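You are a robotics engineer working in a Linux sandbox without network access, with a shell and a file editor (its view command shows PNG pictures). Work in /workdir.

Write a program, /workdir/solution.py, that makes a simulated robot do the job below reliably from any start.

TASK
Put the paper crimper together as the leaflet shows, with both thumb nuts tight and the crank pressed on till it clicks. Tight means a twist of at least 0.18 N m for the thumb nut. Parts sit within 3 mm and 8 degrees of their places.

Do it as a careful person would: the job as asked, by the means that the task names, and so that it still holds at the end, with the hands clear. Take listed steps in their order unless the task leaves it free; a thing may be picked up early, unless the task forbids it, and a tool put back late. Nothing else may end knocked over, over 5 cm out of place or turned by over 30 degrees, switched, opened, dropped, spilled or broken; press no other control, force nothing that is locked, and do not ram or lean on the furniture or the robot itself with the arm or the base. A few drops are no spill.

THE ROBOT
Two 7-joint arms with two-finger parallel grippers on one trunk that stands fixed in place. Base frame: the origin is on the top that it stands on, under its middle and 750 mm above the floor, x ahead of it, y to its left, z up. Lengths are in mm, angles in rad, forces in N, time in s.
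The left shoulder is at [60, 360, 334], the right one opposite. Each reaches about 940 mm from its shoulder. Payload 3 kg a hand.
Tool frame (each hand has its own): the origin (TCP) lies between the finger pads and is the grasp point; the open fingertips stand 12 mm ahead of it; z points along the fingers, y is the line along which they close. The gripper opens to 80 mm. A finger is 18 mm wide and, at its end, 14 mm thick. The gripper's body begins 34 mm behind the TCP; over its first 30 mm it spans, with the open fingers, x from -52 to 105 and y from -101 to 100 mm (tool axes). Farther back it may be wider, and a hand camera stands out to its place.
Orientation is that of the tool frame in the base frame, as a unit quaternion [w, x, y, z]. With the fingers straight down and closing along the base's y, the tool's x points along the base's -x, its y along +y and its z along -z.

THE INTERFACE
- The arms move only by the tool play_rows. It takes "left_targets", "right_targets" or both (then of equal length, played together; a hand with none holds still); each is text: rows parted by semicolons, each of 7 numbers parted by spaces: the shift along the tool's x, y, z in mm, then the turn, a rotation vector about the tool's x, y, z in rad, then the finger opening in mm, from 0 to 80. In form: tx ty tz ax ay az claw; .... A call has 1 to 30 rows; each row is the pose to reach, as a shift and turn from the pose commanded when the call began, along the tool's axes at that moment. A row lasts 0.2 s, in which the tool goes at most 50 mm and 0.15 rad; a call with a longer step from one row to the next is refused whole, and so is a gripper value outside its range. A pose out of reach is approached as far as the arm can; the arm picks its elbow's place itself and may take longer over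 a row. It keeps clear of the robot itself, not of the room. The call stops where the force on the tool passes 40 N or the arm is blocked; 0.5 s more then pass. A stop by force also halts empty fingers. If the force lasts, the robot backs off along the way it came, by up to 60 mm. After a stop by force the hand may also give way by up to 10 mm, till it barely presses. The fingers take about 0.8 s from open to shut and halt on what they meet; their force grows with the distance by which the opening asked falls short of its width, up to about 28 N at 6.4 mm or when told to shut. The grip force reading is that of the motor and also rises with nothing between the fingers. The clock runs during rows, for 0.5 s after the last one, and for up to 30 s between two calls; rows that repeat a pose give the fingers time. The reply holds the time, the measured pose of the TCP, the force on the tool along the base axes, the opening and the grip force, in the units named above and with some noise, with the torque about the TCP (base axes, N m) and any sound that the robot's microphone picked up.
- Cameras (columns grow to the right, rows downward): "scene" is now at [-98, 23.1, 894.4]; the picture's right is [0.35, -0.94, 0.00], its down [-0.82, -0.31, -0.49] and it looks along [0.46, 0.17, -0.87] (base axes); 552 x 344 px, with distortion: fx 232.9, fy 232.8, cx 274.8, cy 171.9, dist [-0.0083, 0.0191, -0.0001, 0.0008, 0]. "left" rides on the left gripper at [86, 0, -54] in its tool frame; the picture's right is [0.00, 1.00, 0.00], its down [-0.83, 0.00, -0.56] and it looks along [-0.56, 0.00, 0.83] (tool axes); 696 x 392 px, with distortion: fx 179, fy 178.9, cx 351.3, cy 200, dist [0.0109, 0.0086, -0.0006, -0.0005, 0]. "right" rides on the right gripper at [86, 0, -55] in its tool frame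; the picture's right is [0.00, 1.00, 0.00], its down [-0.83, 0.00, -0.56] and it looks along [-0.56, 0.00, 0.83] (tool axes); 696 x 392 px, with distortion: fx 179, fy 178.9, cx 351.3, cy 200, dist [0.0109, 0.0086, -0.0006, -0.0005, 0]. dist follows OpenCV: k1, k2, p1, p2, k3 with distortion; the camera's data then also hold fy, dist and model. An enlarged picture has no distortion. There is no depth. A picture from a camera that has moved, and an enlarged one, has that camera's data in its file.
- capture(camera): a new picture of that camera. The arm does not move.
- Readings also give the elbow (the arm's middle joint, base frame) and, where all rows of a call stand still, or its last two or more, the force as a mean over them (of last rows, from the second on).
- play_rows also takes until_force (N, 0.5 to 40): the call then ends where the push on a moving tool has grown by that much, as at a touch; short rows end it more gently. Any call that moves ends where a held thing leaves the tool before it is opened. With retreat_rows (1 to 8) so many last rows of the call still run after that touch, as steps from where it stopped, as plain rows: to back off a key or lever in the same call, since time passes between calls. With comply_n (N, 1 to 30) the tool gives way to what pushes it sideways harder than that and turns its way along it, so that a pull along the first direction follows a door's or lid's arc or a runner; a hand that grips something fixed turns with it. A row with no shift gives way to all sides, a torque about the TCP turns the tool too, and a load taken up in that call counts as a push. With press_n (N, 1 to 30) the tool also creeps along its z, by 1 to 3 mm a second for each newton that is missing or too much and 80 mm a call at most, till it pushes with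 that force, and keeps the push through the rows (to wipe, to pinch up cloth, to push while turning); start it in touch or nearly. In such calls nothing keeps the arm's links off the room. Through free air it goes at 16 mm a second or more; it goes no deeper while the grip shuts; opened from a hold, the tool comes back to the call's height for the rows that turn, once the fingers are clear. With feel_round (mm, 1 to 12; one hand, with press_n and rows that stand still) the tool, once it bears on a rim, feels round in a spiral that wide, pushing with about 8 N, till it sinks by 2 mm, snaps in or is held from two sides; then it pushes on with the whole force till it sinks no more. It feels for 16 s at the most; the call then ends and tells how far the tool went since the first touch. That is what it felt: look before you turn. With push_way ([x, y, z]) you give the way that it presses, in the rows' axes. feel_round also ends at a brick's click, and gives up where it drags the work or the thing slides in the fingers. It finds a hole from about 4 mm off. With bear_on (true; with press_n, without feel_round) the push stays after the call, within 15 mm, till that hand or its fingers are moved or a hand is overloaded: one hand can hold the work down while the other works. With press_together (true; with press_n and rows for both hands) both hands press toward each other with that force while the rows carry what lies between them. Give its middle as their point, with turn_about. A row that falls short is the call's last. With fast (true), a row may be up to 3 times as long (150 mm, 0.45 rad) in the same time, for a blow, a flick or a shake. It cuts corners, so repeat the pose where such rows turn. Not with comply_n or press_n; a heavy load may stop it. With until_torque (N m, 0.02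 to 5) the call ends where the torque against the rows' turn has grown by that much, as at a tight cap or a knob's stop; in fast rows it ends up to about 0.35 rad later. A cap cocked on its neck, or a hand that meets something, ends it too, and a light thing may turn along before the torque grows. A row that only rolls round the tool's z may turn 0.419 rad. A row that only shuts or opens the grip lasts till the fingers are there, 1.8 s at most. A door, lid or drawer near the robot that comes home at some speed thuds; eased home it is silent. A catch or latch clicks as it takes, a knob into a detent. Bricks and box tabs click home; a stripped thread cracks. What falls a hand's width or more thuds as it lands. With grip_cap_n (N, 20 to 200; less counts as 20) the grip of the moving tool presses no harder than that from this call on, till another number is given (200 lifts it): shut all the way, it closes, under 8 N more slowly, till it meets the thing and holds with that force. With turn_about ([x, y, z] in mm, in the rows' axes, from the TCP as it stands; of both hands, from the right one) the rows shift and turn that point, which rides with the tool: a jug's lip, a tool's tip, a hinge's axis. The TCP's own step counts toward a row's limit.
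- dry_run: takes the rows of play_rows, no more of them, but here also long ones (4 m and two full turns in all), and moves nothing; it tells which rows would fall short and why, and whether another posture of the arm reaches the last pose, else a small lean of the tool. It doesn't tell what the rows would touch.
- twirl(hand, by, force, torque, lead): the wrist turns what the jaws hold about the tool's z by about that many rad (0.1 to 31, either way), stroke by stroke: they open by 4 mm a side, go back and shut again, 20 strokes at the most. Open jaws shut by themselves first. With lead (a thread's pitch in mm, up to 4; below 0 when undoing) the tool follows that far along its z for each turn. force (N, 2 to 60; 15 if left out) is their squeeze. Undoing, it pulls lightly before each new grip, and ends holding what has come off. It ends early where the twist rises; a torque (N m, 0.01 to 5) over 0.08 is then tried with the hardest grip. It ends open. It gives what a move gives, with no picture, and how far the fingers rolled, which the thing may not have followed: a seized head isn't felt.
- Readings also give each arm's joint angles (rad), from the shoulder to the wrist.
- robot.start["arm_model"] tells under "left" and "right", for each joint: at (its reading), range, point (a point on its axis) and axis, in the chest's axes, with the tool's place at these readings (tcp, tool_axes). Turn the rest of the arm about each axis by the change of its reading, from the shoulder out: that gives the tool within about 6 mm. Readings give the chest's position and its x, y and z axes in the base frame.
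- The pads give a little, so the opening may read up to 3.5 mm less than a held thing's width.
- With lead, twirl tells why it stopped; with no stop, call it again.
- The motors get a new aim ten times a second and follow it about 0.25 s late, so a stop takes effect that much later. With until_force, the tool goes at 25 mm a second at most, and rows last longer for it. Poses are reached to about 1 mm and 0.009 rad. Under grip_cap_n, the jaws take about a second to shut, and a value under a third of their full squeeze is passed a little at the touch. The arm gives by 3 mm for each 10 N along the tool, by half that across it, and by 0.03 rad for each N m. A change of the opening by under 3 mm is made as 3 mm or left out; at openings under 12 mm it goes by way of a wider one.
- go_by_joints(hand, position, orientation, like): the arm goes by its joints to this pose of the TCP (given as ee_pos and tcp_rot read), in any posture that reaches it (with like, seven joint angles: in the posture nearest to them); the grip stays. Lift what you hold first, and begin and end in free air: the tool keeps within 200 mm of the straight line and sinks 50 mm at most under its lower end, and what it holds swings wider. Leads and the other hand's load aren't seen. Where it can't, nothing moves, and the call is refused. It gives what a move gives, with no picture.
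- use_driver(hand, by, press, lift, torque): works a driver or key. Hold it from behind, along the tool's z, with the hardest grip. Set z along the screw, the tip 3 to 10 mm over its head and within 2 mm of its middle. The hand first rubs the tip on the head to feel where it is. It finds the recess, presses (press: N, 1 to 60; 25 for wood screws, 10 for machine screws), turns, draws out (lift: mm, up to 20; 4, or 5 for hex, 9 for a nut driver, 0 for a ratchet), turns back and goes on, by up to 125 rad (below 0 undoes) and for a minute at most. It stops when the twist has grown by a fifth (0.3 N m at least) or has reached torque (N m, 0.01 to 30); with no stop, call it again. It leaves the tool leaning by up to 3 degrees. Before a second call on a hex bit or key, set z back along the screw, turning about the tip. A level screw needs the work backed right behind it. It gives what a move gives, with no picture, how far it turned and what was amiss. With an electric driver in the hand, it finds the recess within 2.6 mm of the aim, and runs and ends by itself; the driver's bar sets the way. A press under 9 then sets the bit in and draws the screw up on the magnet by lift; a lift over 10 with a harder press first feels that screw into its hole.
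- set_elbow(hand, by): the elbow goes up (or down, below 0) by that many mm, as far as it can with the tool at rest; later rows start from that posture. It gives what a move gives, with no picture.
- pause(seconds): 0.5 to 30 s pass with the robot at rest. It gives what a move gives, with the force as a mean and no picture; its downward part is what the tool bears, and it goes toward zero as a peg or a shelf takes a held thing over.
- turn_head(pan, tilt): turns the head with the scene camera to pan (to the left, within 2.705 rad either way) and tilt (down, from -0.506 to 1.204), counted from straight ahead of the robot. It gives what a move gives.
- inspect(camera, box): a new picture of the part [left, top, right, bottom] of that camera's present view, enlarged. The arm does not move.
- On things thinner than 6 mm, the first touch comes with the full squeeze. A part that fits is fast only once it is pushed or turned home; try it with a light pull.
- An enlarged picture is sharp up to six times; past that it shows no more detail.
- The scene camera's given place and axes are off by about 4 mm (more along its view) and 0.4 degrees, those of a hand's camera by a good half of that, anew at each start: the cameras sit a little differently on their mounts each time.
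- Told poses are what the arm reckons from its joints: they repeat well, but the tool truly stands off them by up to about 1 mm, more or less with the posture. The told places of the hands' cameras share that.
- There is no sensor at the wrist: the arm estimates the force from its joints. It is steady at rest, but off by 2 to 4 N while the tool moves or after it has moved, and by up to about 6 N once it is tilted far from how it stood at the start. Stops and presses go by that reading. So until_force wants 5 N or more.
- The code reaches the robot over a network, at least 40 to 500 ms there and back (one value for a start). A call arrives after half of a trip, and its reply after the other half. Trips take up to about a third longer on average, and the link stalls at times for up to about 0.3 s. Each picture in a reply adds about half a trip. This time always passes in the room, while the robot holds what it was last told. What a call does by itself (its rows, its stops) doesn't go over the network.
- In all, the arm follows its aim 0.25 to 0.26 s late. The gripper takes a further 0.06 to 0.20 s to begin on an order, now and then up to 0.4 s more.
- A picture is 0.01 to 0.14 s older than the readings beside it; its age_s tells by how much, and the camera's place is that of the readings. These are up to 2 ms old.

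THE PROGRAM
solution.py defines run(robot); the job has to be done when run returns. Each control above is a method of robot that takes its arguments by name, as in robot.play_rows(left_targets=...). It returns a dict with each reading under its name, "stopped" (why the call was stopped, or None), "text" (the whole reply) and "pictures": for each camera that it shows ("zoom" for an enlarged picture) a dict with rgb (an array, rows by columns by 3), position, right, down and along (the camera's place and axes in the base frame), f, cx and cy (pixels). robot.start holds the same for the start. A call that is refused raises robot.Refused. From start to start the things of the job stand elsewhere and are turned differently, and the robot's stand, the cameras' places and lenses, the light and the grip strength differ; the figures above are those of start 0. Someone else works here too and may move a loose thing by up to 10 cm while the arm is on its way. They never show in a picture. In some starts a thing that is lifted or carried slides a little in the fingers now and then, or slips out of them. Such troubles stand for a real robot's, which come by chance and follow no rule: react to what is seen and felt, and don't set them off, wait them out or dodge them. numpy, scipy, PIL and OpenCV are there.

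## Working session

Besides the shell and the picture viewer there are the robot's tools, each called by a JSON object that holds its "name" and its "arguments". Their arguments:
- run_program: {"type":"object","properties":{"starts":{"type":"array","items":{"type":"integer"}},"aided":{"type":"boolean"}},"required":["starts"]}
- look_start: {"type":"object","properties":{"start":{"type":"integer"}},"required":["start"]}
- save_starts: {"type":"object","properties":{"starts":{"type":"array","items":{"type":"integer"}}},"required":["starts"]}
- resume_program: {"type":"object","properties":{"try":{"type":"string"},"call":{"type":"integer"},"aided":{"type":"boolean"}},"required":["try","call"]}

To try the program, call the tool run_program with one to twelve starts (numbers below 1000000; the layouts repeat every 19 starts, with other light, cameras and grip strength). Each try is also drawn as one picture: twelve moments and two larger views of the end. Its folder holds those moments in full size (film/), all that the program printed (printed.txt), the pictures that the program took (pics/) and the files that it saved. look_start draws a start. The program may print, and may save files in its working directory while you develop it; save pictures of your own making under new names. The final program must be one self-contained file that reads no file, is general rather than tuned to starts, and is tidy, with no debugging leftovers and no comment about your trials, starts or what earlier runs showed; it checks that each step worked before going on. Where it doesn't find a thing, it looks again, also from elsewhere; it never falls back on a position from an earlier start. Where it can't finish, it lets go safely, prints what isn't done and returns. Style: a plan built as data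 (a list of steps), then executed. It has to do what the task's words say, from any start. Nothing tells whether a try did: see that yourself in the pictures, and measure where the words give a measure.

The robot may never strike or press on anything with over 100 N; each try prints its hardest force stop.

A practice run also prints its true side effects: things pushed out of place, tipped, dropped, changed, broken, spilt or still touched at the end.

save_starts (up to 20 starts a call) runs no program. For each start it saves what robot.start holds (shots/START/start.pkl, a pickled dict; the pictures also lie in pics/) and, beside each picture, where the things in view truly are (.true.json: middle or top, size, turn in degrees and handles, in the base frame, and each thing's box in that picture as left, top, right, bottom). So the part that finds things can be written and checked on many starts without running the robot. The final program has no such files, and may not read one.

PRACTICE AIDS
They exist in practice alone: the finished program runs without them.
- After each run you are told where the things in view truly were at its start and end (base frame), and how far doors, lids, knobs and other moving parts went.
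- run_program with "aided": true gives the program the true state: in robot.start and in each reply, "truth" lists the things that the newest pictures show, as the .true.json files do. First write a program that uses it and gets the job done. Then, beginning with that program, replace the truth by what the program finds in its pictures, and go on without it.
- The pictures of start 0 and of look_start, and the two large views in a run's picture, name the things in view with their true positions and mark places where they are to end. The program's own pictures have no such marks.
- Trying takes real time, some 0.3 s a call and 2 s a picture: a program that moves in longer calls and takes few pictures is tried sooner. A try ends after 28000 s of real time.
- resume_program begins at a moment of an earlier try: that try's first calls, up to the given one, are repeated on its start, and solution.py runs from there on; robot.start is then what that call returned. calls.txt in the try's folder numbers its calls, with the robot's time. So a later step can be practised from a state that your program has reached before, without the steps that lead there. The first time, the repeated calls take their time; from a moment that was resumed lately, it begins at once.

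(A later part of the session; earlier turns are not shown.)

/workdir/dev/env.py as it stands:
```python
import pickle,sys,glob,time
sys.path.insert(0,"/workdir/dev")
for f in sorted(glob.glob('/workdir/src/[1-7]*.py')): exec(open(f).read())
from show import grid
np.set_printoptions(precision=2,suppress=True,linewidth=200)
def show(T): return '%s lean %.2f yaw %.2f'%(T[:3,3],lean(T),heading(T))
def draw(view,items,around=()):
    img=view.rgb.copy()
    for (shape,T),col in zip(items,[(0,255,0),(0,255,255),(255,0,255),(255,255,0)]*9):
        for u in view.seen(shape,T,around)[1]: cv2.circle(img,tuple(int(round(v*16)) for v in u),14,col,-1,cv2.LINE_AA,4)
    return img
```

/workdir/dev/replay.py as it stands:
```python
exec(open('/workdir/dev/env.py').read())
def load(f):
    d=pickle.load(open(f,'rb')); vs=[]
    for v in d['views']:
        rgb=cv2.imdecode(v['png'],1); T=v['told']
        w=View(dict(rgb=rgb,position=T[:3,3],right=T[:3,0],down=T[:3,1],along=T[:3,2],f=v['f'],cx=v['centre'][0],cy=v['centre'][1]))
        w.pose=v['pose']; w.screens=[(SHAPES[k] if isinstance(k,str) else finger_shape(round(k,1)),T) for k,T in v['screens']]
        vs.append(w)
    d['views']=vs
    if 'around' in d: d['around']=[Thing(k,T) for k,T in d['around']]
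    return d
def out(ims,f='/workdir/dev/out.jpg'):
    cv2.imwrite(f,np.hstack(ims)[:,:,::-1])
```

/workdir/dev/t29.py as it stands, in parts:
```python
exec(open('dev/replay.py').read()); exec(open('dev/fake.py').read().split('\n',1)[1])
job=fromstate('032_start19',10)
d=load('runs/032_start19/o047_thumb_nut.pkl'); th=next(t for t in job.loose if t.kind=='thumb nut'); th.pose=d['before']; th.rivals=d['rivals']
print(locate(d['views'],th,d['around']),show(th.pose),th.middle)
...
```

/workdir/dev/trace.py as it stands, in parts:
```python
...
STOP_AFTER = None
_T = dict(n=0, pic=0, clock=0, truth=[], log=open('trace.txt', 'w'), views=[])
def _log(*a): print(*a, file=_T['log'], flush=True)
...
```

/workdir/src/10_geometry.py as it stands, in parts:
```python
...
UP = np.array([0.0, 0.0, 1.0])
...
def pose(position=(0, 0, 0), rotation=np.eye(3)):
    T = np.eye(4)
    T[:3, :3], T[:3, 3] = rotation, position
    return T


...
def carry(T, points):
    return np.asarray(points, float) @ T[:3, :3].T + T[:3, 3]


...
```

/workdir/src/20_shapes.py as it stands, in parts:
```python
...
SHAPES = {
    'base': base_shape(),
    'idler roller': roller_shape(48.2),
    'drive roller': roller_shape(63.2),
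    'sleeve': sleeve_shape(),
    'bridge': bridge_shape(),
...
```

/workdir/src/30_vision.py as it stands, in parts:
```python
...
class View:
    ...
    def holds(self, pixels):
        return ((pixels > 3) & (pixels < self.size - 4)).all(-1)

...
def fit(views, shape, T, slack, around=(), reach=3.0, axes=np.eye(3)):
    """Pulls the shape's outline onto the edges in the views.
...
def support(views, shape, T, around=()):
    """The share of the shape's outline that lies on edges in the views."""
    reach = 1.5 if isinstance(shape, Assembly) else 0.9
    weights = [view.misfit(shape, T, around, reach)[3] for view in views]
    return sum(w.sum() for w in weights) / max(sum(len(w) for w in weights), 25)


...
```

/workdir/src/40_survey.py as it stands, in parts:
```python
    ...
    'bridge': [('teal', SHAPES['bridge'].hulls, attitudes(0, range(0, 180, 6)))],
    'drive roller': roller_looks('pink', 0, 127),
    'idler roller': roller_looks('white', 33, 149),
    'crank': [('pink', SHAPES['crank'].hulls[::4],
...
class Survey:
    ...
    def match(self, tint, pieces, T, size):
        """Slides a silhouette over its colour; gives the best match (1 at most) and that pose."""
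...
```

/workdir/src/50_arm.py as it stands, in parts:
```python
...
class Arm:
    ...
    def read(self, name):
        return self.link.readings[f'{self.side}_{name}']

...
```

```bash
cd /workdir && export OMP_NUM_THREADS=1 && cat > dev/t31.py <<'E'
# holds with their outcome (feel_round displacement)
exec(open('dev/replay.py').read())
import re
rows=[]
for f in sorted(glob.glob('/workdir/runs/0[23][0-9]_*/trace.txt')):
    if int(f.split('/')[-2][:3])<27: continue
    L=open(f).read().split('\n')
    for i,l in enumerate(L):
        m=re.match(r' HOLD (\S+) shift \[(.*?)\] turn \[(.*?)\] sup (\S+) .*mid \[(.*?)\] TRUE \[(.*?)\] yaw (\S+) tilt (\S+)',l)
        if not m: continue
        p=f.replace('trace.txt',m[1]+'.pkl'); d=pickle.load(open(p,'rb'))
        went=[]; ok=None
        for k in L[i+1:]:
            w=re.search(r'went since the first touch: \[(.*?)\]',k)
            if w: went.append(np.array(w[1].split(','),float))
            if k.startswith((' HOLD',' SETBACK','STEP',' GRASP')): ok=k.startswith('STEP'); break
        # the pick before
        g=next((k for k in L[i::-1] if k.startswith(' GRASP '+d['kind']+' (')),None)
        tz=np.array(re.findall(r"'\[(.*?)\]'",g)[1].split(),float) if g else None
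        mid=SHAPES[d['kind']].middle
        rows.append(dict(f=p,kind=d['kind'],sup=float(m[4]),went=went,ok=ok,pickz=tz,shift=carry(d['after'],mid)-carry(d['before'],mid),foot=(d['after']-d['before'])[:3,3],true=np.array(m[6].split(','),float),tilt=float(m[8]),tool=d['tool']))
pickle.dump(rows,open('dev/holds.pkl','wb'))
print(len(rows))
for kind in ('thumb nut','sleeve','crank','bridge','idler roller','drive roller'):
    R=[r for r in rows if r['kind']==kind]
    print(kind,len(R),'felt',sum(bool(r['went']) for r in R),'notok',sum(not r['ok'] for r in R))
    for r in R:
        w=sum(r['went'])[:2] if r['went'] else np.zeros(2)
        if norm(w)>1.2 or norm(r['foot'][:2])>1.8 or not r['ok']: print('  ',r['f'][14:-9],'foot shift',r['foot'].round(1),'went',w.round(1),len(r['went']),'net',(w-r['foot'][:2]).round(1),'sup',r['sup'],'ok' if r['ok'] else 'FAIL','toolz %.2f'%r['tool'][2,2])
E
python3 dev/t31.py
```

```text
247
thumb nut 61 felt 18 notok 6
   029_start0/o041 foot shift [-1.6 -1.8  2.7] went [-2.1 -2.7] 2 net [-0.5 -0.9] sup 0.83 ok toolz -1.00
   029_start1/o044 foot shift [0.7 0.1 0.2] went [0. 0.] 0 net [-0.7 -0.1] sup 0.52 FAIL toolz -1.00
   029_start2/o053 foot shift [-1.2  2.1  3.3] went [-2.2  2.7] 1 net [-1.   0.6] sup 0.85 ok toolz -1.00
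   031_start13/o034 foot shift [-0.1  1.5  0. ] went [-0.3  2.5] 1 net [-0.2  1. ] sup 0.87 ok toolz -1.00
   031_start13/o045 foot shift [-2.2  0.7  3. ] went [-2.2  1.6] 1 net [-0.   0.9] sup 0.84 ok toolz -1.00
   031_start16/o051 foot shift [-0.9 -4.6  1.3] went [-4.   4.2] 2 net [-3.1  8.8] sup 0.64 ok toolz -0.21
   031_start3/o034 foot shift [-0.6  1.4  3.4] went [-2.   2.2] 2 net [-1.4  0.8] sup 0.85 FAIL toolz -1.00
   031_start3/o036 foot shift [-1.1  1.3  0.8] went [-2.2  2.3] 2 net [-1.1  1. ] sup 0.81 FAIL toolz -1.00
   031_start3/o038 foot shift [0.2 0.7 0. ] went [ 2.8 -0.8] 2 net [ 2.6 -1.5] sup 0.63 FAIL toolz -0.99
   031_start3/o040 foot shift [-0.3  0.4  0.1] went [ 0.3 -1.2] 2 net [ 0.6 -1.6] sup 0.66 FAIL toolz -0.99
   031_start4/o034 foot shift [-1.9  1.2  2.7] went [-5.4  2.8] 2 net [-3.5  1.6] sup 0.82 ok toolz -1.00
   031_start4/o043 foot shift [-2.2  1.8  3.5] went [-0.4  1.8] 1 net [ 1.8 -0. ] sup 0.85 ok toolz -1.00
   031_start9/o032 foot shift [1.4 1.6 2.7] went [0.2 1.8] 1 net [-1.2  0.2] sup 0.8 ok toolz -1.00
   031_start9/o042 foot shift [-2.1  2.   2.9] went [-2.8  1.2] 1 net [-0.7 -0.8] sup 0.81 ok toolz -1.00
   035_start24/o047 foot shift [ 3.3 -2.   0.1] went [ 1.9 -1.8] 1 net [-1.4  0.2] sup 0.59 ok toolz -0.88
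   035_start24/o056 foot shift [-2.1  7.5 -1. ] went [2.1 8.2] 1 net [4.2 0.7] sup 0.51 FAIL toolz -0.50
   035_start5/o044 foot shift [ 3.9 -2.3  0. ] went [ 2.4 -1.6] 1 net [-1.5  0.7] sup 0.6 ok toolz -0.89
sleeve 64 felt 41 notok 2
   029_start0/o030 foot shift [-0.7  1.2  2.3] went [0.  2.8] 1 net [0.7 1.6] sup 0.92 ok toolz -1.00
   029_start1/o027 foot shift [ 0.7 -2.5  2.5] went [ 0.  -2.1] 1 net [-0.7  0.4] sup 0.87 ok toolz -1.00
   029_start2/o028 foot shift [-0.2 -0.7 -5. ] went [0. 0.] 0 net [0.2 0.7] sup 0.84 FAIL toolz -0.20
   031_start12/o020 foot shift [0.2 1.8 2.2] went [-0.6  2.2] 1 net [-0.8  0.4] sup 0.87 ok toolz -1.00
   031_start12/o025 foot shift [-0.1  2.2  2.4] went [-0.8  2.6] 1 net [-0.7  0.4] sup 0.89 ok toolz -1.00
   031_start13/o023 foot shift [-0.2 -0.2 -1. ] went [0.7 3.6] 2 net [0.9 3.8] sup 0.69 ok toolz 0.00
   031_start17/o023 foot shift [-1.4 -1.7  2. ] went [-1. -2.] 1 net [ 0.4 -0.3] sup 0.9 ok toolz -1.00
   031_start17/o029 foot shift [ 0.7  0.4 -0.2] went [ 1.3 -0.6] 1 net [ 0.6 -1. ] sup 0.58 ok toolz -0.20
   031_start3/o018 foot shift [-0.1 -0.8  0.2] went [ 0.3 -2.4] 1 net [ 0.4 -1.6] sup 0.6 ok toolz -1.00
   031_start3/o024 foot shift [-0.3  3.6  1.4] went [-0.4  1.9] 1 net [-0.1 -1.7] sup 0.92 ok toolz -1.00
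   031_start4/o024 foot shift [-0.   1.8  2. ] went [0.  2.5] 1 net [0.  0.7] sup 0.89 ok toolz -1.00
   031_start9/o017 foot shift [-0.7 -0.9  2.2] went [-0.8 -2.2] 1 net [-0.1 -1.3] sup 0.91 ok toolz -1.00
   032_start21/o017 foot shift [-0.9  0.4  0.8] went [-0.3 -1.3] 1 net [ 0.6 -1.7] sup 0.87 ok toolz -1.00
   032_start22/o024 foot shift [-0.1  2.2  1.7] went [0.2 0.5] 2 net [ 0.3 -1.7] sup 0.9 ok toolz -1.00
   032_start33/o017 foot shift [1.1 3.8 2.1] went [0.9 1.8] 1 net [-0.2 -2. ] sup 0.47 ok toolz -1.00
   035_start0/o026 foot shift [-0.1  1.3  0.7] went [-0.3  1.2] 1 net [-0.2 -0.1] sup 0.92 ok toolz -1.00
   035_start34/o027 foot shift [ 0.   0.7 -0.2] went [0.1 2.7] 2 net [0.1 2. ] sup 0.93 FAIL toolz -0.20
   035_start4/o032 foot shift [-0.  -3.  -0.6] went [0. 0.] 0 net [0. 3.] sup 0.94 ok toolz -0.22
crank 26 felt 5 notok 2
   029_start0/o059 foot shift [-0.7 -4.6 -3.2] went [0. 0.] 0 net [0.7 4.6] sup 0.64 ok toolz -0.26
   031_start16/o060 foot shift [2.1 3.7 0.9] went [0. 0.] 0 net [-2.1 -3.7] sup 0.59 ok toolz -0.21
   031_start8/o052 foot shift [ 0.5 -1.8 -1.7] went [0. 0.] 0 net [-0.5  1.8] sup 0.77 ok toolz -0.50
   031_start9/o051 foot shift [-0.  -1.1 -3. ] went [ 2.5 -2.8] 1 net [ 2.5 -1.7] sup 0.78 ok toolz -0.42
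   032_start21/o050 foot shift [-1.6 -0.8 -4.5] went [ 2.4 -2.5] 1 net [ 4.  -1.7] sup 0.74 ok toolz -0.43
   032_start22/o052 foot shift [-1.1 -1.3  1.1] went [0. 0.] 0 net [1.1 1.3] sup 0.69 FAIL toolz -0.20
   032_start33/o055 foot shift [ 1.6  0.7 -1.6] went [-0.8 -3.1] 1 net [-2.4 -3.8] sup 0.76 ok toolz -0.71
   032_start37/o051 foot shift [-0.3 -1.9  2. ] went [0. 0.] 0 net [0.3 1.9] sup 0.83 ok toolz -0.21
   035_start0/o057 foot shift [-1.4  1.1 -0.3] went [0. 0.] 0 net [ 1.4 -1.1] sup 0.73 ok toolz -0.50
   035_start1/o068 foot shift [ 0.2 -0.1  0.7] went [0. 0.] 0 net [-0.2  0.1] sup 0.76 FAIL toolz -0.21
   035_start1/o073 foot shift [ 1.2 -2.  -2.5] went [-3.4 -1.6] 1 net [-4.6  0.4] sup 0.77 ok toolz -0.50
   035_start7/o070 foot shift [ 1.2 -0.4 -1. ] went [-2.3 -1. ] 1 net [-3.5 -0.6] sup 0.66 ok toolz -0.26
bridge 31 felt 12 notok 0
   029_start2/o039 foot shift [0.8 0.3 0.5] went [-3.1 -3.4] 2 net [-3.9 -3.7] sup 0.69 ok toolz -1.00
   035_start1/o041 foot shift [ 0.6 -2.2  1.8] went [-0.6 -1.2] 1 net [-1.2  1. ] sup 0.71 ok toolz -0.97
idler roller 33 felt 1 notok 0
   031_start16/o010 foot shift [-0.4 -1.8  1.7] went [0. 0.] 0 net [0.4 1.8] sup 0.84 ok toolz -1.00
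   031_start8/o007 foot shift [-0.6 -0.8  0.3] went [-2.3  1.3] 1 net [-1.7  2.1] sup 0.69 ok toolz -0.95
   035_start0/o008 foot shift [ 0.7 -1.8 -2.4] went [0. 0.] 0 net [-0.7  1.8] sup 0.82 ok toolz -0.89
drive roller 32 felt 4 notok 0
   029_start1/o022 foot shift [ 0.9 -1.2  0.3] went [-1.2 -1.3] 2 net [-2.1 -0.1] sup 0.86 ok toolz -1.00
   035_start0/o014 foot shift [-0.2 -2.   2. ] went [0. 0.] 0 net [0.2 2. ] sup 0.88 ok toolz -0.95
   035_start1/o017 foot shift [-1.1 -1.6 -0.4] went [0. 0.] 0 net [1.1 1.6] sup 0.74 ok toolz -1.00
   035_start10/o015 foot shift [ 0.5 -2.9  1.4] went [0.9 0.4] 1 net [0.4 3.3] sup 0.86 ok toolz -0.95
```

```bash
cd /workdir && export OMP_NUM_THREADS=1 && cat > dev/t32.py <<'E'
# refit holds from many starts; keep the result with the pick's down direction
exec(open('dev/replay.py').read())
import re
rows=pickle.load(open('dev/holds.pkl','rb'))
for r in rows:
    L=open(r['f'].rsplit('/',1)[0]+'/trace.txt').read().split('\n'); name=r['f'].rsplit('/',1)[1][:-4]
    i=next(k for k,l in enumerate(L) if l.startswith(' HOLD '+name))
    j=next(k for k in range(i,0,-1) if re.search(r'2 rows \.\.0 0 0 0 0 0 0 ->',L[k]))
    k=next(k for k in range(j+1,i) if 'rows ..' in L[k])
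    up=np.array(L[k].split('rows ..')[1].split()[:3],float); r['down']=-up/norm(up)
    r['again']=any(l.startswith(' HOLD') for l in L[j:i])
    d=load(r['f']); v=d['views'][0]; shape=SHAPES[d['kind']]; axes=d['tool'][:3,:3]
    down=axes@r['down']; ways=[down]+[-UP]*int(down[2]>-0.95)
    fits=[fit([v],shape,pose(s*w)@d['before'],[3,0.5,3,1,10,5],reach=reach,axes=axes) for w in ways for s,reach in ((0,2),(0,5),(3,5),(6,5),(9,5),(12,5),(15,5))]
    sups=[support([v],shape,T) for T in fits]
    r.update(T=fits[np.argmax(sups)],sup2=max(sups),before=d['before'],after=d['after'],eye=v.pose[:3,3])
    ch=(r['T']-d['after'])[:3,3]
    if norm(ch)>1: print(r['f'][14:-9],r['kind'],'changed',ch,r['sup'],'->%.2f'%r['sup2'],'went',r['went'],r['down'])
pickle.dump(rows,open('dev/holds2.pkl','wb'))
E
time python3 dev/t32.py
```

```text
029_start0/o018 drive roller changed [ 0.56 -2.42  0.68] 0.75 ->0.84 went [] [0.31 0.   0.95]
029_start0/o030 sleeve changed [ 0.34 -1.28 -1.08] 0.92 ->0.92 went [array([  0. ,   2.8, -59.3])] [-0. -0.  1.]
029_start0/o041 thumb nut changed [ 1.37  1.42 -1.5 ] 0.83 ->0.85 went [array([-1.5, -2.1, -4.5]), array([-0.6, -0.6, -0.2])] [ 0. -0.  1.]
029_start1/o013 idler roller changed [-0.5  -1.38  0.81] 0.72 ->0.81 went [] [ 0. -0.  1.]
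029_start1/o027 sleeve changed [ 0.24  1.35 -1.06] 0.87 ->0.90 went [array([  0. ,  -2.1, -59.2])] [-0. -0.  1.]
029_start1/o038 bridge changed [ 0.13 -0.61  0.8 ] 0.56 ->0.69 went [] [0. 0. 1.]
029_start1/o044 thumb nut changed [-0.7  -0.4   0.72] 0.52 ->0.85 went [] [-0.15 -0.04  0.99]
029_start1/o049 thumb nut changed [-0.46 -0.85  0.63] 0.56 ->0.83 went [] [0. 0. 1.]
029_start1/o059 thumb nut changed [-0.77 -1.67 -1.33] 0.8 ->0.83 went [] [-0. -0.  1.]
029_start2/o028 sleeve changed [-0.18  0.63 -1.61] 0.84 ->0.83 went [] [0.28 0.   0.96]
029_start2/o044 thumb nut changed [-0.95  1.12  0.81] 0.6 ->0.85 went [] [ 0. -0.  1.]
029_start2/o053 thumb nut changed [ 1.22 -1.33 -1.31] 0.85 ->0.85 went [array([-2.2,  2.7, -4.9])] [-0.   -0.13  0.99]
031_start12/o020 sleeve changed [ 0.34 -1.35 -1.09] 0.87 ->0.88 went [array([ -0.6,   2.2, -59.2])] [-0.  0.  1.]
031_start12/o025 sleeve changed [ 0.37 -1.38 -1.15] 0.89 ->0.90 went [array([ -0.8,   2.6, -59.2])] [-0. -0.  1.]
031_start12/o035 thumb nut changed [ 0.9  -1.17  0.7 ] 0.58 ->0.82 went [] [0. 0. 1.]
031_start12/o044 thumb nut changed [1.71 0.08 0.51] 0.6 ->0.74 went [] [-0.31 -0.    0.95]
031_start12/o053 crank changed [ 0.46 -1.09  1.41] 0.57 ->0.73 went [] [ 0.34 -0.06  0.94]
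031_start13/o012 drive roller changed [ 0.31 -1.19  0.71] 0.72 ->0.73 went [] [0. 0. 1.]
031_start13/o017 sleeve changed [0.1  0.95 0.59] 0.68 ->0.87 went [] [-0. -0.  1.]
031_start13/o023 sleeve changed [ 1.63 -3.44  1.56] 0.69 ->0.94 went [array([  0.2,   3. , -12.1]), array([  0.5,   0.6, -20. ])] [-0.04 -0.    1.  ]
031_start13/o034 thumb nut changed [-0.05 -1.38 -1.07] 0.87 ->0.88 went [array([-0.3,  2.5, -4.8])] [0. 0. 1.]
031_start13/o045 thumb nut changed [ 1.71 -1.04 -1.41] 0.84 ->0.86 went [array([-2.2,  1.6, -4.9])] [0. 0. 1.]
031_start16/o051 thumb nut changed [-0.31  2.43 -1.95] 0.64 ->0.73 went [array([-0.2, -1.1, -5. ]), array([-3.8,  5.3, -2.9])] [0.17 0.26 0.95]
031_start17/o023 sleeve changed [ 0.29  1.3  -0.99] 0.9 ->0.90 went [array([ -1. ,  -2. , -59.2])] [-0. -0.  1.]
031_start17/o029 sleeve changed [-1.9   3.95  0.24] 0.58 ->0.92 went [array([  1.3,  -0.6, -17.7])] [0.17 0.   0.99]
031_start17/o039 thumb nut changed [-0.69 -1.23  0.85] 0.68 ->0.74 went [] [-0.31  0.    0.95]
031_start3/o013 drive roller changed [-0.16 -1.26  0.79] 0.77 ->0.81 went [] [ 0. -0.  1.]
031_start3/o018 sleeve changed [0.02 2.09 0.97] 0.6 ->0.84 went [array([  0.3,  -2.4, -59.2])] [-0.  0.  1.]
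031_start3/o024 sleeve changed [-0.09 -1.38 -1.14] 0.92 ->0.92 went [array([ -0.4,   1.9, -59.1])] [0. 0. 1.]
031_start3/o029 bridge changed [ 0.24 -0.96  0.83] 0.59 ->0.77 went [] [0. 0. 1.]
031_start3/o034 thumb nut changed [ 1.36 -1.54 -1.5 ] 0.85 ->0.86 went [array([-1.2,  2.4, -3. ]), array([-0.8, -0.2, -0.1])] [ 0. -0.  1.]
031_start3/o036 thumb nut changed [ 0.77 -0.91 -0.93] 0.81 ->0.83 went [array([-2. ,  2.3, -4.7]), array([-0.2,  0. ,  0. ])] [ 0. -0.  1.]
031_start4/o013 drive roller changed [-0.34 -0.79  0.52] 0.84 ->0.82 went [] [-0. -0.  1.]
031_start4/o019 sleeve changed [0.51 1.77 0.73] 0.61 ->0.88 went [array([ -0.1,  -0.9, -47. ])] [-0. -0.  1.]
031_start4/o024 sleeve changed [ 0.28 -1.23 -1.01] 0.89 ->0.90 went [array([  0. ,   2.5, -12.7])] [-0. -0.  1.]
031_start4/o034 thumb nut changed [ 1.78 -0.55 -1.35] 0.82 ->0.83 went [array([-2.7,  2. , -4.4]), array([-2.7,  0.8, -0.9])] [0. 0. 1.]
031_start4/o043 thumb nut changed [ 1.78 -1.12 -1.46] 0.85 ->0.84 went [array([-0.4,  1.8, -4.7])] [0. 0. 1.]
031_start4/o053 crank changed [ 0.14 -1.3  -0.65] 0.65 ->0.75 went [] [-0.25  0.03  0.97]
031_start8/o007 idler roller changed [ 2.48 -1.97  0.72] 0.69 ->0.87 went [array([ -2.3,   1.3, -18. ])] [ 0.17 -0.11  0.98]
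031_start8/o018 sleeve changed [-0.63  1.68  0.83] 0.6 ->0.84 went [] [ 0. -0.  1.]
031_start8/o024 sleeve changed [-0.36  0.99  0.47] 0.65 ->0.88 went [] [-0.  0.  1.]
031_start8/o034 thumb nut changed [ 1.21 -0.02  0.65] 0.57 ->0.81 went [] [-0. -0.  1.]
031_start8/o043 thumb nut changed [-0.63  1.01  0.23] 0.66 ->0.69 went [] [-0.28 -0.    0.96]
031_start9/o017 sleeve changed [ 0.37  1.29 -1.04] 0.91 ->0.92 went [array([ -0.8,  -2.2, -59.2])] [-0.  0.  1.]
031_start9/o022 sleeve changed [ 0.18  0.76 -2.2 ] 0.83 ->0.82 went [] [ 0.28 -0.    0.96]
031_start9/o032 thumb nut changed [-1.29 -1.27 -1.29] 0.8 ->0.80 went [array([ 0.2,  1.8, -4.9])] [-0.16 -0.04  0.99]
031_start9/o042 thumb nut changed [ 1.36 -0.88 -1.12] 0.81 ->0.81 went [array([-2.8,  1.2, -4.9])] [0.03 0.01 1.  ]
032_start22/o029 bridge changed [-0.28  1.68 -1.1 ] 0.7 ->0.69 went [array([-0.4, -1.1, -8.1])] [0.02 0.05 1.  ]
032_start37/o023 sleeve changed [ 0.1  -1.18  2.9 ] 0.45 ->0.94 went [array([  0.3,   0.2, -52. ])] [0.04 0.26 0.97]
035_start24/o056 thumb nut changed [-1.76  5.49  2.05] 0.51 ->0.68 went [array([ 2.1,  8.2, -5.8])] [-0.49  0.    0.87]
035_start30/o031 sleeve changed [-0.04  0.06 -1.21] 0.81 ->0.81 went [] [ 0.4  -0.    0.92]
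real	0m15.907s
user	0m15.759s
sys	0m0.318s
```

```bash
cd /workdir && export OMP_NUM_THREADS=1 && cat > dev/t33.py <<'E'
exec(open('dev/replay.py').read())
rows=pickle.load(open('dev/holds2.pkl','rb'))
for r in rows:
    d=load(r['f']); v=d['views'][0]; shape=SHAPES[d['kind']]; axes=d['tool'][:3,:3]
    down=axes@r['down']
    starts=[pose(s*w+axes@a)@d['before'] for w in ([down]+[-UP]*int(down[2]>-0.95)) for s in (0,3,6,9,12,15) for a in ((0,0,0),(2,0,1.5),(-2,0,-1.5))]
    t0=time.time()
    fits=[fit([v],shape,T,[3,0.5,3,1,10,5],reach=reach,axes=axes) for T in starts for reach in (2,5)]
    sups=[support([v],shape,T) for T in fits]
    T=fits[np.argmax(sups)]
    if max(sups)>r['sup2']+0.04 or max(sups)<0.66: print(r['f'][14:-9],r['kind'],'changed',(T-r['T'])[:3,3],'%.2f->%.2f'%(r['sup2'],max(sups)),'went',r['went'],'%.1fs'%(time.time()-t0))
    r.update(T3=T,sup3=max(sups),axes=axes)
pickle.dump(rows,open('dev/holds3.pkl','wb'))
E
time python3 dev/t33.py
```

```text
029_start0/o059 crank changed [-0.03 -0.04 -0.13] 0.64->0.64 went [] 0.6s
031_start13/o054 crank changed [0. 0. 0.] 0.66->0.66 went [] 0.6s
031_start16/o051 thumb nut changed [ 0.21 -0.52 -0.5 ] 0.73->0.79 went [array([-0.2, -1.1, -5. ]), array([-3.8,  5.3, -2.9])] 0.4s
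031_start16/o060 crank changed [0. 0. 0.] 0.62->0.62 went [] 0.5s
031_start17/o039 thumb nut changed [ 0.5   1.13 -1.22] 0.74->0.86 went [] 0.2s
031_start9/o027 bridge changed [0. 0. 0.] 0.54->0.54 went [array([ 0.1,  0. , -0.6])] 0.2s
032_start25/o030 bridge changed [-0.04  0.36 -0.21] 0.68->0.72 went [] 0.2s
032_start33/o017 sleeve changed [-0.89 -3.2   3.47] 0.48->0.78 went [array([  0.9,   1.8, -59.1])] 0.2s
035_start1/o059 thumb nut changed [ 0.54  0.67 -0.76] 0.75->0.86 went [] 0.2s
035_start24/o047 thumb nut changed [-1.    1.07  1.48] 0.60->0.75 went [array([ 1.9, -1.8, -5.2])] 0.2s
035_start5/o044 thumb nut changed [-2.09  1.14  1.54] 0.60->0.77 went [array([ 2.4, -1.6, -4.3])] 0.2s
035_start7/o070 crank changed [ 0.1   0.06 -0.  ] 0.64->0.65 went [array([ -2.3,  -1. , -12.5])] 0.5s
real	1m7.114s
user	1m7.109s
sys	0m0.232s
```

```bash
cd /workdir && export OMP_NUM_THREADS=1 && cat > dev/t34.py <<'E'
exec(open('dev/replay.py').read())
rows=pickle.load(open('dev/holds3.pkl','rb'))
def settle(r,s0,sr,ss,pen):
    T,B,tool=r['T3'],r['before'],r['tool']; pinch=carry(tool,[0,0,7]); own=carry(inv(B),pinch)
    d=carry(T,own)-pinch; ray=carry(T,SHAPES[r['kind']].middle)-r['eye']; ray/=norm(ray)
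    opts=[]
    for down in (np.zeros(3),r['axes']@r['down'],-UP):
        A=np.array([[*ray/s0,1/sr,0],[*-down/s0,0,1/ss]]).T
        x,res,*_=np.linalg.lstsq(A,np.r_[-d/s0,0,0],rcond=None)
        opts.append((res[0]+pen*down.any(),x[0]))
    return pose(min(opts)[1]*ray)@T
def err(r,T): return (T-r['after'])[:2,3]+(sum(r['went'])[:2] if r['went'] else 0)
use=[r for r in rows if r['ok'] and len(r['went'])<=1]
def report(name,f):
    s=''
    for sel in (lambda r:r['tool'][2,2]<-0.8 and r['went'],lambda r:r['tool'][2,2]<-0.8 and not r['went'],lambda r:r['tool'][2,2]>=-0.8 and r['went'],lambda r:r['tool'][2,2]>=-0.8 and not r['went']):
        e=np.array([norm(err(r,f(r))) for r in use if sel(r)]); s+=' | n%d rms %.2f max %.1f'%(len(e),np.sqrt((e**2).mean()),e.max())
    print('%-22s'%name,s)
report('before',lambda r:r['before']); report('after',lambda r:r['after']); report('T3',lambda r:r['T3'])
for p in ((0.8,2.5,8,4),(0.8,1.5,8,4),(0.8,1.0,8,4),(0.8,1.5,8,0),(1.5,1.5,8,0)): report(str(p),lambda r:settle(r,*p))
for r in use:
    e=[norm(err(r,T)) for T in (r['before'],r['T3'],settle(r,0.8,1.5,8,4))]
    if max(e[1:])>2: print(r['f'][14:-9],r['kind'],np.array(e),r['went'],'%.2f'%r['tool'][2,2],r['sup3'])
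E
time python3 dev/t34.py
```

```text
before                  | n61 rms 1.16 max 3.3 | n137 rms 0.89 max 2.0 | n7 rms 3.48 max 4.6 | n25 rms 1.83 max 4.7
after                   | n61 rms 1.54 max 3.5 | n137 rms 0.00 max 0.0 | n7 rms 2.90 max 3.8 | n25 rms 0.00 max 0.0
T3                      | n61 rms 0.94 max 2.3 | n137 rms 0.59 max 2.5 | n7 rms 3.00 max 3.8 | n25 rms 0.50 max 1.3
(0.8, 2.5, 8, 4)        | n61 rms 1.03 max 3.1 | n137 rms 0.73 max 2.1 | n7 rms 3.10 max 4.6 | n25 rms 1.13 max 2.8
(0.8, 1.5, 8, 4)        | n61 rms 0.95 max 2.7 | n137 rms 0.66 max 2.0 | n7 rms 3.13 max 4.3 | n25 rms 0.98 max 2.5
(0.8, 1.0, 8, 4)        | n61 rms 0.86 max 2.2 | n137 rms 0.57 max 2.0 | n7 rms 2.93 max 3.9 | n25 rms 0.84 max 2.0
(0.8, 1.5, 8, 0)        | n61 rms 0.91 max 2.6 | n137 rms 0.57 max 1.8 | n7 rms 3.13 max 4.3 | n25 rms 0.74 max 1.5
(1.5, 1.5, 8, 0)        | n61 rms 0.85 max 1.8 | n137 rms 0.52 max 1.7 | n7 rms 2.93 max 3.8 | n25 rms 0.59 max 1.2
029_start0/o018 drive roller [0.83 2.51 0.91] [] -0.95 0.8412472835638259
029_start1/o059 thumb nut [1.63 1.84 2.04] [] -1.00 0.8275332832205312
031_start17/o029 sleeve [1.2  3.46 3.44] [array([  1.3,  -0.6, -17.7])] -0.20 0.9255744068223075
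031_start4/o043 thumb nut [1.77 1.54 2.29] [array([-0.4,  1.8, -4.7])] -1.00 0.8406753840713412
031_start9/o051 crank [3.03 3.25 2.61] [array([  2.5,  -2.8, -13.2])] -0.42 0.7731946171494479
032_start21/o050 crank [4.35 3.   2.91] [array([  2.4,  -2.5, -13.1])] -0.43 0.742926534934339
032_start33/o055 crank [4.5  3.24 4.33] [array([ -0.8,  -3.1, -13.7])] -0.71 0.7491025807159156
035_start1/o073 crank [4.65 3.77 4.06] [array([ -3.4,  -1.6, -14. ])] -0.50 0.7738722323605424
035_start10/o015 drive roller [3.32 1.   2.73] [array([0.9, 0.4, 0.1])] -0.95 0.8227645038123824
035_start30/o038 bridge [1.1  2.29 0.89] [array([ 0.3, -0.7, -4.5])] -1.00 0.6851989190669808
035_start4/o063 crank [1.77 0.42 2.46] [] -0.50 0.7797324691600043
035_start7/o070 crank [3.58 2.4  2.34] [array([ -2.3,  -1. , -12.5])] -0.26 0.6481823236198748
real	0m0.411s
user	0m0.360s
sys	0m0.040s
```

```bash
cd /workdir && export OMP_NUM_THREADS=1 && cat > dev/t35.py <<'E'
exec(open('dev/replay.py').read())
rows=pickle.load(open('dev/holds3.pkl','rb'))
t0=time.time()
for r in rows:
    d=load(r['f']); v=d['views'][0]; shape=SHAPES[d['kind']]; axes=d['tool'][:3,:3]
    starts=[pose(axes@(x,0,z))@d['before'] for x in range(-9,10,3) for z in range(-3,16,3)]
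    fits=[fit([v],shape,T,[3,0.5,3,1,10,5],reach=3,axes=axes) for T in starts]
    sups=[support([v],shape,T) for T in fits]
    T=fits[np.argmax(sups)]
    if norm((T-r['T3'])[:3,3])>0.9 or max(sups)<r['sup3']-0.03: print(r['f'][14:-9],r['kind'],'changed',(T-r['T3'])[:3,3],'%.2f->%.2f'%(r['sup3'],max(sups)),'went',r['went'])
    r.update(T4=T,sup4=max(sups))
print((time.time()-t0)/len(rows))
def err(r,T): return (T-r['after'])[:2,3]+(sum(r['went'])[:2] if r['went'] else 0)
use=[r for r in rows if r['ok'] and len(r['went'])<=1]
def report(name,f):
    s=''
    for sel in (lambda r:r['tool'][2,2]<-0.8 and r['went'],lambda r:r['tool'][2,2]<-0.8 and not r['went'],lambda r:r['tool'][2,2]>=-0.8 and r['went'],lambda r:r['tool'][2,2]>=-0.8 and not r['went']):
        e=np.array([norm(err(r,f(r))) for r in use if sel(r)]); s+=' | n%d rms %.2f max %.1f'%(len(e),np.sqrt((e**2).mean()),e.max())
    print('%-22s'%name,s)
report('T3',lambda r:r['T3']); report('T4',lambda r:r['T4'])
print(sorted((round(r['sup4'],2),r['kind']) for r in rows)[:15])
E
time python3 dev/t35.py
```

```text
029_start0/o035 bridge changed [ 0.05  1.74 -1.18] 0.77->0.73 went []
031_start12/o053 crank changed [-0.77 -0.29  1.44] 0.73->0.76 went []
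031_start16/o033 bridge changed [-0.04 -0.89  0.53] 0.70->0.71 went [array([-0.3, -0.7, -8.3])]
031_start16/o051 thumb nut changed [0.36 0.74 1.15] 0.79->0.75 went [array([-0.2, -1.1, -5. ]), array([-3.8,  5.3, -2.9])]
031_start16/o060 crank changed [-0.71 -0.55  0.81] 0.62->0.65 went []
031_start17/o034 bridge changed [ 0.01 -1.28  0.66] 0.68->0.68 went []
031_start17/o049 thumb nut changed [1.52 0.15 0.39] 0.72->0.73 went [array([-0.1, -0.2, -0.2])]
031_start17/o058 crank changed [-0.83 -0.2   1.09] 0.70->0.71 went []
031_start3/o038 thumb nut changed [-1.31  0.39 -0.7 ] 0.68->0.68 went [array([ 3.5, -1.1, -4.6]), array([-0.7,  0.3,  0. ])]
031_start4/o043 thumb nut changed [-0.74  0.45  0.52] 0.84->0.84 went [array([-0.4,  1.8, -4.7])]
031_start9/o022 sleeve changed [-0.13 -0.91  3.62] 0.84->0.87 went []
031_start9/o042 thumb nut changed [-0.94  0.56  0.65] 0.81->0.82 went [array([-2.8,  1.2, -4.9])]
032_start19/o006 idler roller changed [ 0.11 -0.01 -0.08] 0.84->0.80 went []
032_start19/o037 thumb nut changed [-0.57  0.62  0.66] 0.84->0.78 went []
032_start21/o032 thumb nut changed [0.83 0.82 0.73] 0.79->0.79 went []
032_start21/o050 crank changed [ 0.22 -0.86 -0.23] 0.74->0.73 went [array([  2.4,  -2.5, -13.1])]
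032_start22/o043 thumb nut changed [-0.43  0.84  0.54] 0.84->0.84 went []
032_start29/o029 bridge changed [-0.07 -1.44  0.75] 0.67->0.68 went []
032_start33/o036 thumb nut changed [ 0.79 -0.82  0.69] 0.81->0.81 went []
032_start33/o045 thumb nut changed [-0.32  1.04  0.66] 0.84->0.85 went []
032_start37/o042 thumb nut changed [-0.78  0.42  0.52] 0.87->0.89 went []
035_start1/o017 drive roller changed [ 1.2  -1.4   1.03] 0.67->0.37 went []
035_start1/o059 thumb nut changed [-0.73 -0.9   1.01] 0.86->0.75 went []
035_start30/o031 sleeve changed [-1.24  6.6  -1.64] 0.83->0.84 went []
035_start30/o043 thumb nut changed [-0.51  0.66  0.7 ] 0.89->0.80 went []
035_start8/o038 thumb nut changed [ 1.26 -0.56  0.84] 0.82->0.82 went []
0.293294075529585
T3                      | n61 rms 0.94 max 2.3 | n137 rms 0.59 max 2.5 | n7 rms 3.00 max 3.8 | n25 rms 0.50 max 1.3
T4                      | n61 rms 1.06 max 2.5 | n137 rms 0.69 max 2.6 | n7 rms 3.11 max 3.8 | n25 rms 1.44 max 6.8
[(np.float64(0.37), 'drive roller'), (np.float64(0.54), 'bridge'), (np.float64(0.64), 'crank'), (np.float64(0.64), 'crank'), (np.float64(0.65), 'crank'), (np.float64(0.66), 'crank'), (np.float64(0.68), 'bridge'), (np.float64(0.68), 'bridge'), (np.float64(0.68), 'bridge'), (np.float64(0.68), 'bridge'), (np.float64(0.68), 'bridge'), (np.float64(0.68), 'bridge'), (np.float64(0.68), 'thumb nut'), (np.float64(0.68), 'thumb nut'), (np.float64(0.69), 'bridge')]
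real	1m12.765s
user	1m12.715s
sys	0m0.252s
```

```bash
cd /workdir && awk '/CHAOS drop thumb/{on=1} on' runs/035_start10/trace.txt | grep -v "inspect\|^   [0-9]\|refused" | cut -c1-250 | head -60; echo; awk '/o056_held/{on=1} on' runs/035_start24/trace.txt | grep -v "inspect\|^   [0-9]\|refused" | cut -c1-250 | head -30
```

```text
 CHAOS drop thumb nut pitch 0 over base [280.8   59.55 100.27] lean 0.0 yaw -117.8
 SETBACK the thumb nut is no longer in the hand
 STOCK o048_survey missing []
      base [268.57  96.25  -0.62] lean 0.3 yaw -87.9 mid [268.5  96.4  37.2] TRUE [269.0, 98.0, 38.0] yaw -87.0 tilt 0
      leaflet [398.39  98.97   1.84] lean 63.0 yaw -92.3 
      fittings board [ 263.77 -116.89    0.09] lean 0.3 yaw -90.2 
      roller board [261.27 314.22   0.  ] lean 0.2 yaw -87.2 
      crank [ 231.38 -113.73   15.2 ] lean 88.7 yaw 12.3 mid [ 253.2 -133.5   15. ] TRUE [255.0, -132.0, 15.0] yaw 12.0 tilt 90
      thumb nut [310.26  63.15  -0.19] lean 0.4 yaw 0.0 mid [310.2  63.2   6.9] TRUE [281.0, 60.0, 70.0] yaw 86.0 tilt 0
      idler roller [267.77 117.62  16.26] lean 0.3 yaw 40.7 mid [267.7 117.7  40.4] TRUE [268.0, 118.0, 41.0] yaw -62.0 tilt 0
      drive roller [269.3   75.05  16.08] lean 0.3 yaw 2.4 mid [269.3  75.2  47.7] TRUE [270.0, 77.0, 49.0] yaw 132.0 tilt 0
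      sleeve [266.21 161.28  14.44] lean 0.3 yaw 77.1 
      sleeve [270.87  31.37  15.35] lean 0.3 yaw -103.3 
      bridge [268.47  96.53  54.45] lean 0.3 yaw 92.1 mid [268.5  96.6  58.5] TRUE [269.0, 98.0, 59.0] yaw -87.0 tilt 0
      thumb nut [266.13 161.52  61.19] lean 0.3 yaw -16.3 mid [266.1 161.6  68.2] TRUE [266.0, 162.0, 70.0] yaw -68.0 tilt 0
 GRASP thumb nut None 0.1s
 LOCATE o049_thumb_nut False [310.26  63.15  -0.19] lean 0.4 yaw 0.0 moved [0. 0. 0.] sup 0.03 mid [310.2  63.2   6.9] TRUE [281.0, 60.0, 70.0] yaw 86.0 tilt 0  9.4s
 SETBACK the thumb nut is not where it was seen
 STOCK o050_survey missing []
      base [268.58  96.25  -0.62] lean 0.3 yaw -87.9 mid [268.5  96.4  37.2] TRUE [269.0, 98.0, 38.0] yaw -87.0 tilt 0
      leaflet [398.39  98.98   1.84] lean 63.0 yaw -92.3 
      fittings board [ 263.77 -116.88    0.09] lean 0.3 yaw -90.2 
      roller board [261.3  314.22   0.  ] lean 0.2 yaw -87.2 
      crank [ 231.36 -113.78   15.15] lean 88.5 yaw 12.3 mid [ 253.2 -133.5   15. ] TRUE [255.0, -132.0, 15.0] yaw 12.0 tilt 90
      thumb nut [310.31  63.14  -0.19] lean 0.6 yaw 0.0 mid [310.2  63.1   6.9] TRUE [281.0, 60.0, 70.0] yaw 86.0 tilt 0
      idler roller [267.78 117.62  16.25] lean 0.3 yaw 40.7 mid [267.7 117.7  40.4] TRUE [268.0, 118.0, 41.0] yaw -62.0 tilt 0
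      drive roller [269.32  75.05  16.09] lean 0.3 yaw 2.4 mid [269.3  75.2  47.7] TRUE [270.0, 77.0, 49.0] yaw 132.0 tilt 0
      sleeve [266.19 161.28  14.44] lean 0.3 yaw 77.1 
      sleeve [270.91  31.37  15.35] lean 0.3 yaw -103.2 
      bridge [268.49  96.53  54.45] lean 0.3 yaw 92.1 mid [268.5  96.6  58.5] TRUE [269.0, 98.0, 59.0] yaw -87.0 tilt 0
      thumb nut [266.12 161.52  61.19] lean 0.3 yaw -16.3 mid [266.1 161.6  68.2] TRUE [266.0, 162.0, 70.0] yaw -68.0 tilt 0
 GRASP thumb nut None 0.1s
 LOCATE o051_thumb_nut False [310.31  63.14  -0.19] lean 0.6 yaw 0.0 moved [0. 0. 0.] sup 0.04 mid [310.2  63.1   6.9] TRUE [281.0, 60.0, 70.0] yaw 86.0 tilt 0  9.8s
 SETBACK the thumb nut is not where it was seen
 STOCK o052_survey missing []
      base [268.56  96.24  -0.62] lean 0.3 yaw -87.9 mid [268.5  96.4  37.2] TRUE [269.0, 98.0, 38.0] yaw -87.0 tilt 0
      leaflet [398.39  98.97   1.84] lean 63.0 yaw -92.3 
      fittings board [ 263.77 -116.9     0.09] lean 0.3 yaw -90.2 
      roller board [261.29 314.22  -0.  ] lean 0.2 yaw -87.2 
      crank [ 231.37 -113.73   15.23] lean 88.9 yaw 12.3 mid [ 253.2 -133.5   15. ] TRUE [255.0, -132.0, 15.0] yaw 12.0 tilt 90
      thumb nut [310.28  63.14  -0.19] lean 0.5 yaw 0.0 mid [310.2  63.1   6.9] TRUE [281.0, 60.0, 70.0] yaw 86.0 tilt 0
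      idler roller [267.77 117.61  16.25] lean 0.3 yaw 40.7 mid [267.7 117.7  40.4] TRUE [268.0, 118.0, 41.0] yaw -62.0 tilt 0
      drive roller [269.3   75.04  16.09] lean 0.3 yaw 2.4 mid [269.3  75.2  47.7] TRUE [270.0, 77.0, 49.0] yaw 132.0 tilt 0
      sleeve [266.2  161.28  14.43] lean 0.3 yaw 77.1 
      sleeve [270.88  31.36  15.36] lean 0.3 yaw -103.3 
      bridge [268.47  96.53  54.45] lean 0.3 yaw 92.1 mid [268.5  96.5  58.5] TRUE [269.0, 98.0, 59.0] yaw -87.0 tilt 0
      thumb nut [266.12 161.52  61.18] lean 0.3 yaw -16.3 mid [266.1 161.6  68.2] TRUE [266.0, 162.0, 70.0] yaw -68.0 tilt 0
 GRASP thumb nut None 0.1s
 LOCATE o053_thumb_nut False [310.28  63.14  -0.19] lean 0.5 yaw 0.0 moved [0. 0. 0.] sup 0.03 mid [310.2  63.1   6.9] TRUE [281.0, 60.0, 70.0] yaw 86.0 tilt 0  9.7s
 SETBACK the thumb nut is not where it was seen
 STOCK o054_survey missing []
      base [268.6   96.26  -0.62] lean 0.3 yaw -87.9 mid [268.5  96.4  37.2] TRUE [269.0, 98.0, 38.0] yaw -87.0 tilt 0
      leaflet [398.4   98.96   1.84] lean 63.0 yaw -92.3 
      fittings board [ 263.77 -116.91    0.09] lean 0.3 yaw -90.2 
      roller board [261.27 314.22   0.  ] lean 0.2 yaw -87.2 
      crank [ 231.38 -113.75   15.2 ] lean 88.8 yaw 12.3 mid [ 253.2 -133.5   15. ] TRUE [255.0, -132.0, 15.0] yaw 12.0 tilt 90
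      thumb nut [310.25  63.12  -0.19] lean 0.4 yaw 0.0 mid [310.2  63.1   6.9] TRUE [281.0, 60.0, 70.0] yaw 86.0 tilt 0
      idler roller [267.79 117.63  16.26] lean 0.3 yaw 40.8 mid [267.8 117.7  40.4] TRUE [268.0, 118.0, 41.0] yaw -62.0 tilt 0
      drive roller [269.35  75.06  16.08] lean 0.3 yaw 2.4 mid [269.3  75.2  47.7] TRUE [270.0, 77.0, 49.0] yaw 132.0 tilt 0
      sleeve [266.2  161.29  14.45] lean 0.3 yaw 77.1 

 HOLD o056_held shift [-2.68 -0.07  6.84] turn [-0.02 -4.58  0.86] sup 0.51 [262.78 -67.76  98.58] lean 4.8 yaw 105.0 mid [262.9 -68.3 105.6] TRUE [261.0, -64.0, 108.0] yaw 176.0 tilt 0
 TIP [-0.35  0.41]
 LOCATE o057_base True [265.28  -8.21  -0.21] lean 0.0 yaw -89.9 moved [ 0.05 -0.77 -0.21] sup 0.70 mid [265.3  -8.2  37.6] TRUE [265.0, -10.0, 38.0] yaw -90.0 tilt 0  0.1s
 LOCATE o058_thumb_nut False [265.42 -73.21  70.49] lean 0.0 yaw 105.1 moved [0. 0. 0.] sup 0.16 mid [265.4 -73.2  77.5] TRUE [266.0, -59.0, 73.0] yaw 175.0 tilt 29 onbase [65.  -0.  70.7] lean 0.0 yaw -165.0 0.4s
 SETBACK the thumb nut is not on the base
 STOCK o059_survey missing ['thumb nut']
      base [264.08  -9.67  -0.69] lean 0.1 yaw -89.6 mid [264.1  -9.7  37.1] TRUE [265.0, -10.0, 38.0] yaw -90.0 tilt 0
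      leaflet [400.96   8.24   1.87] lean 63.0 yaw -93.2 
      fittings board [ 259.45 -216.72   -0.06] lean 0.2 yaw -87.9 
      roller board [255.64 181.5   -0.07] lean 0.2 yaw -89.6 
      crank [ 134.88 -125.33    5.89] lean 75.0 yaw 47.4 mid [ 164.  -127.8    8.9] TRUE [164.0, -128.0, 11.0] yaw 47.0 tilt 76
      idler roller [263.95  11.61  15.97] lean 0.1 yaw 13.1 mid [264.   11.6  40.1] TRUE [265.0, 12.0, 41.0] yaw -13.0 tilt 0
      drive roller [264.22 -30.99  15.67] lean 0.1 yaw 0.6 mid [264.2 -31.   47.3] TRUE [265.0, -30.0, 49.0] yaw 0.0 tilt 0
      sleeve [263.66  55.31  14.84] lean 0.1 yaw -74.6 mid [263.7  55.3  34.3] TRUE [265.0, -73.0, 36.0] yaw -140.0 tilt 0
      sleeve [264.51 -74.69  14.82] lean 0.1 yaw -104.6 mid [264.5 -74.7  34.3] TRUE [265.0, -73.0, 36.0] yaw -140.0 tilt 0
      bridge [264.1   -9.75  54.5 ] lean 0.1 yaw 90.8 mid [264.1  -9.8  58.5] TRUE [265.0, -9.0, 59.0] yaw -90.0 tilt 0
      thumb nut [263.68  55.24  61.54] lean 0.1 yaw -36.5 mid [263.7  55.2  68.6] TRUE [265.0, 54.0, 70.0] yaw 30.0 tilt 0
 STOCK o060_survey missing ['thumb nut']
      base [264.08  -9.67  -0.69] lean 0.1 yaw -89.6 mid [264.1  -9.7  37.1] TRUE [265.0, -10.0, 38.0] yaw -90.0 tilt 0
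      leaflet [400.96   8.24   1.87] lean 63.0 yaw -93.2 mid [470.1   4.3 133.2] TRUE [497.0, 6.0, 133.0] yaw -93.0 tilt 0
      fittings board [ 259.45 -216.72   -0.06] lean 0.2 yaw -87.9 mid [ 259.5 -216.8   11.9] TRUE [261.0, -218.0, 12.0] yaw -88.0 tilt 0
      roller board [255.64 181.5   -0.07] lean 0.2 yaw -89.6 mid [255.7 181.5  10.9] TRUE [258.0, 185.0, 11.0] yaw -89.0 tilt 0
      crank [ 134.88 -125.33    5.89] lean 75.0 yaw 47.4 mid [ 164.  -127.8    8.9] TRUE [164.0, -128.0, 11.0] yaw 47.0 tilt 76
      idler roller [263.95  11.61  15.97] lean 0.1 yaw 13.1 mid [264.   11.6  40.1] TRUE [265.0, 12.0, 41.0] yaw -13.0 tilt 0
      drive roller [264.22 -30.99  15.67] lean 0.1 yaw 0.6 mid [264.2 -31.   47.3] TRUE [265.0, -30.0, 49.0] yaw 0.0 tilt 0
      sleeve [263.66  55.31  14.84] lean 0.1 yaw -74.6 
      sleeve [264.51 -74.69  14.82] lean 0.1 yaw -104.6 
      bridge [264.1   -9.75  54.5 ] lean 0.1 yaw 90.8 mid [264.1  -9.8  58.5] TRUE [265.0, -9.0, 59.0] yaw -90.0 tilt 0
      thumb nut [263.68  55.24  61.54] lean 0.1 yaw -36.5 mid [263.7  55.2  68.6] TRUE [265.0, 54.0, 70.0] yaw 30.0 tilt 0
 STOCK o061_survey missing ['thumb nut']
```

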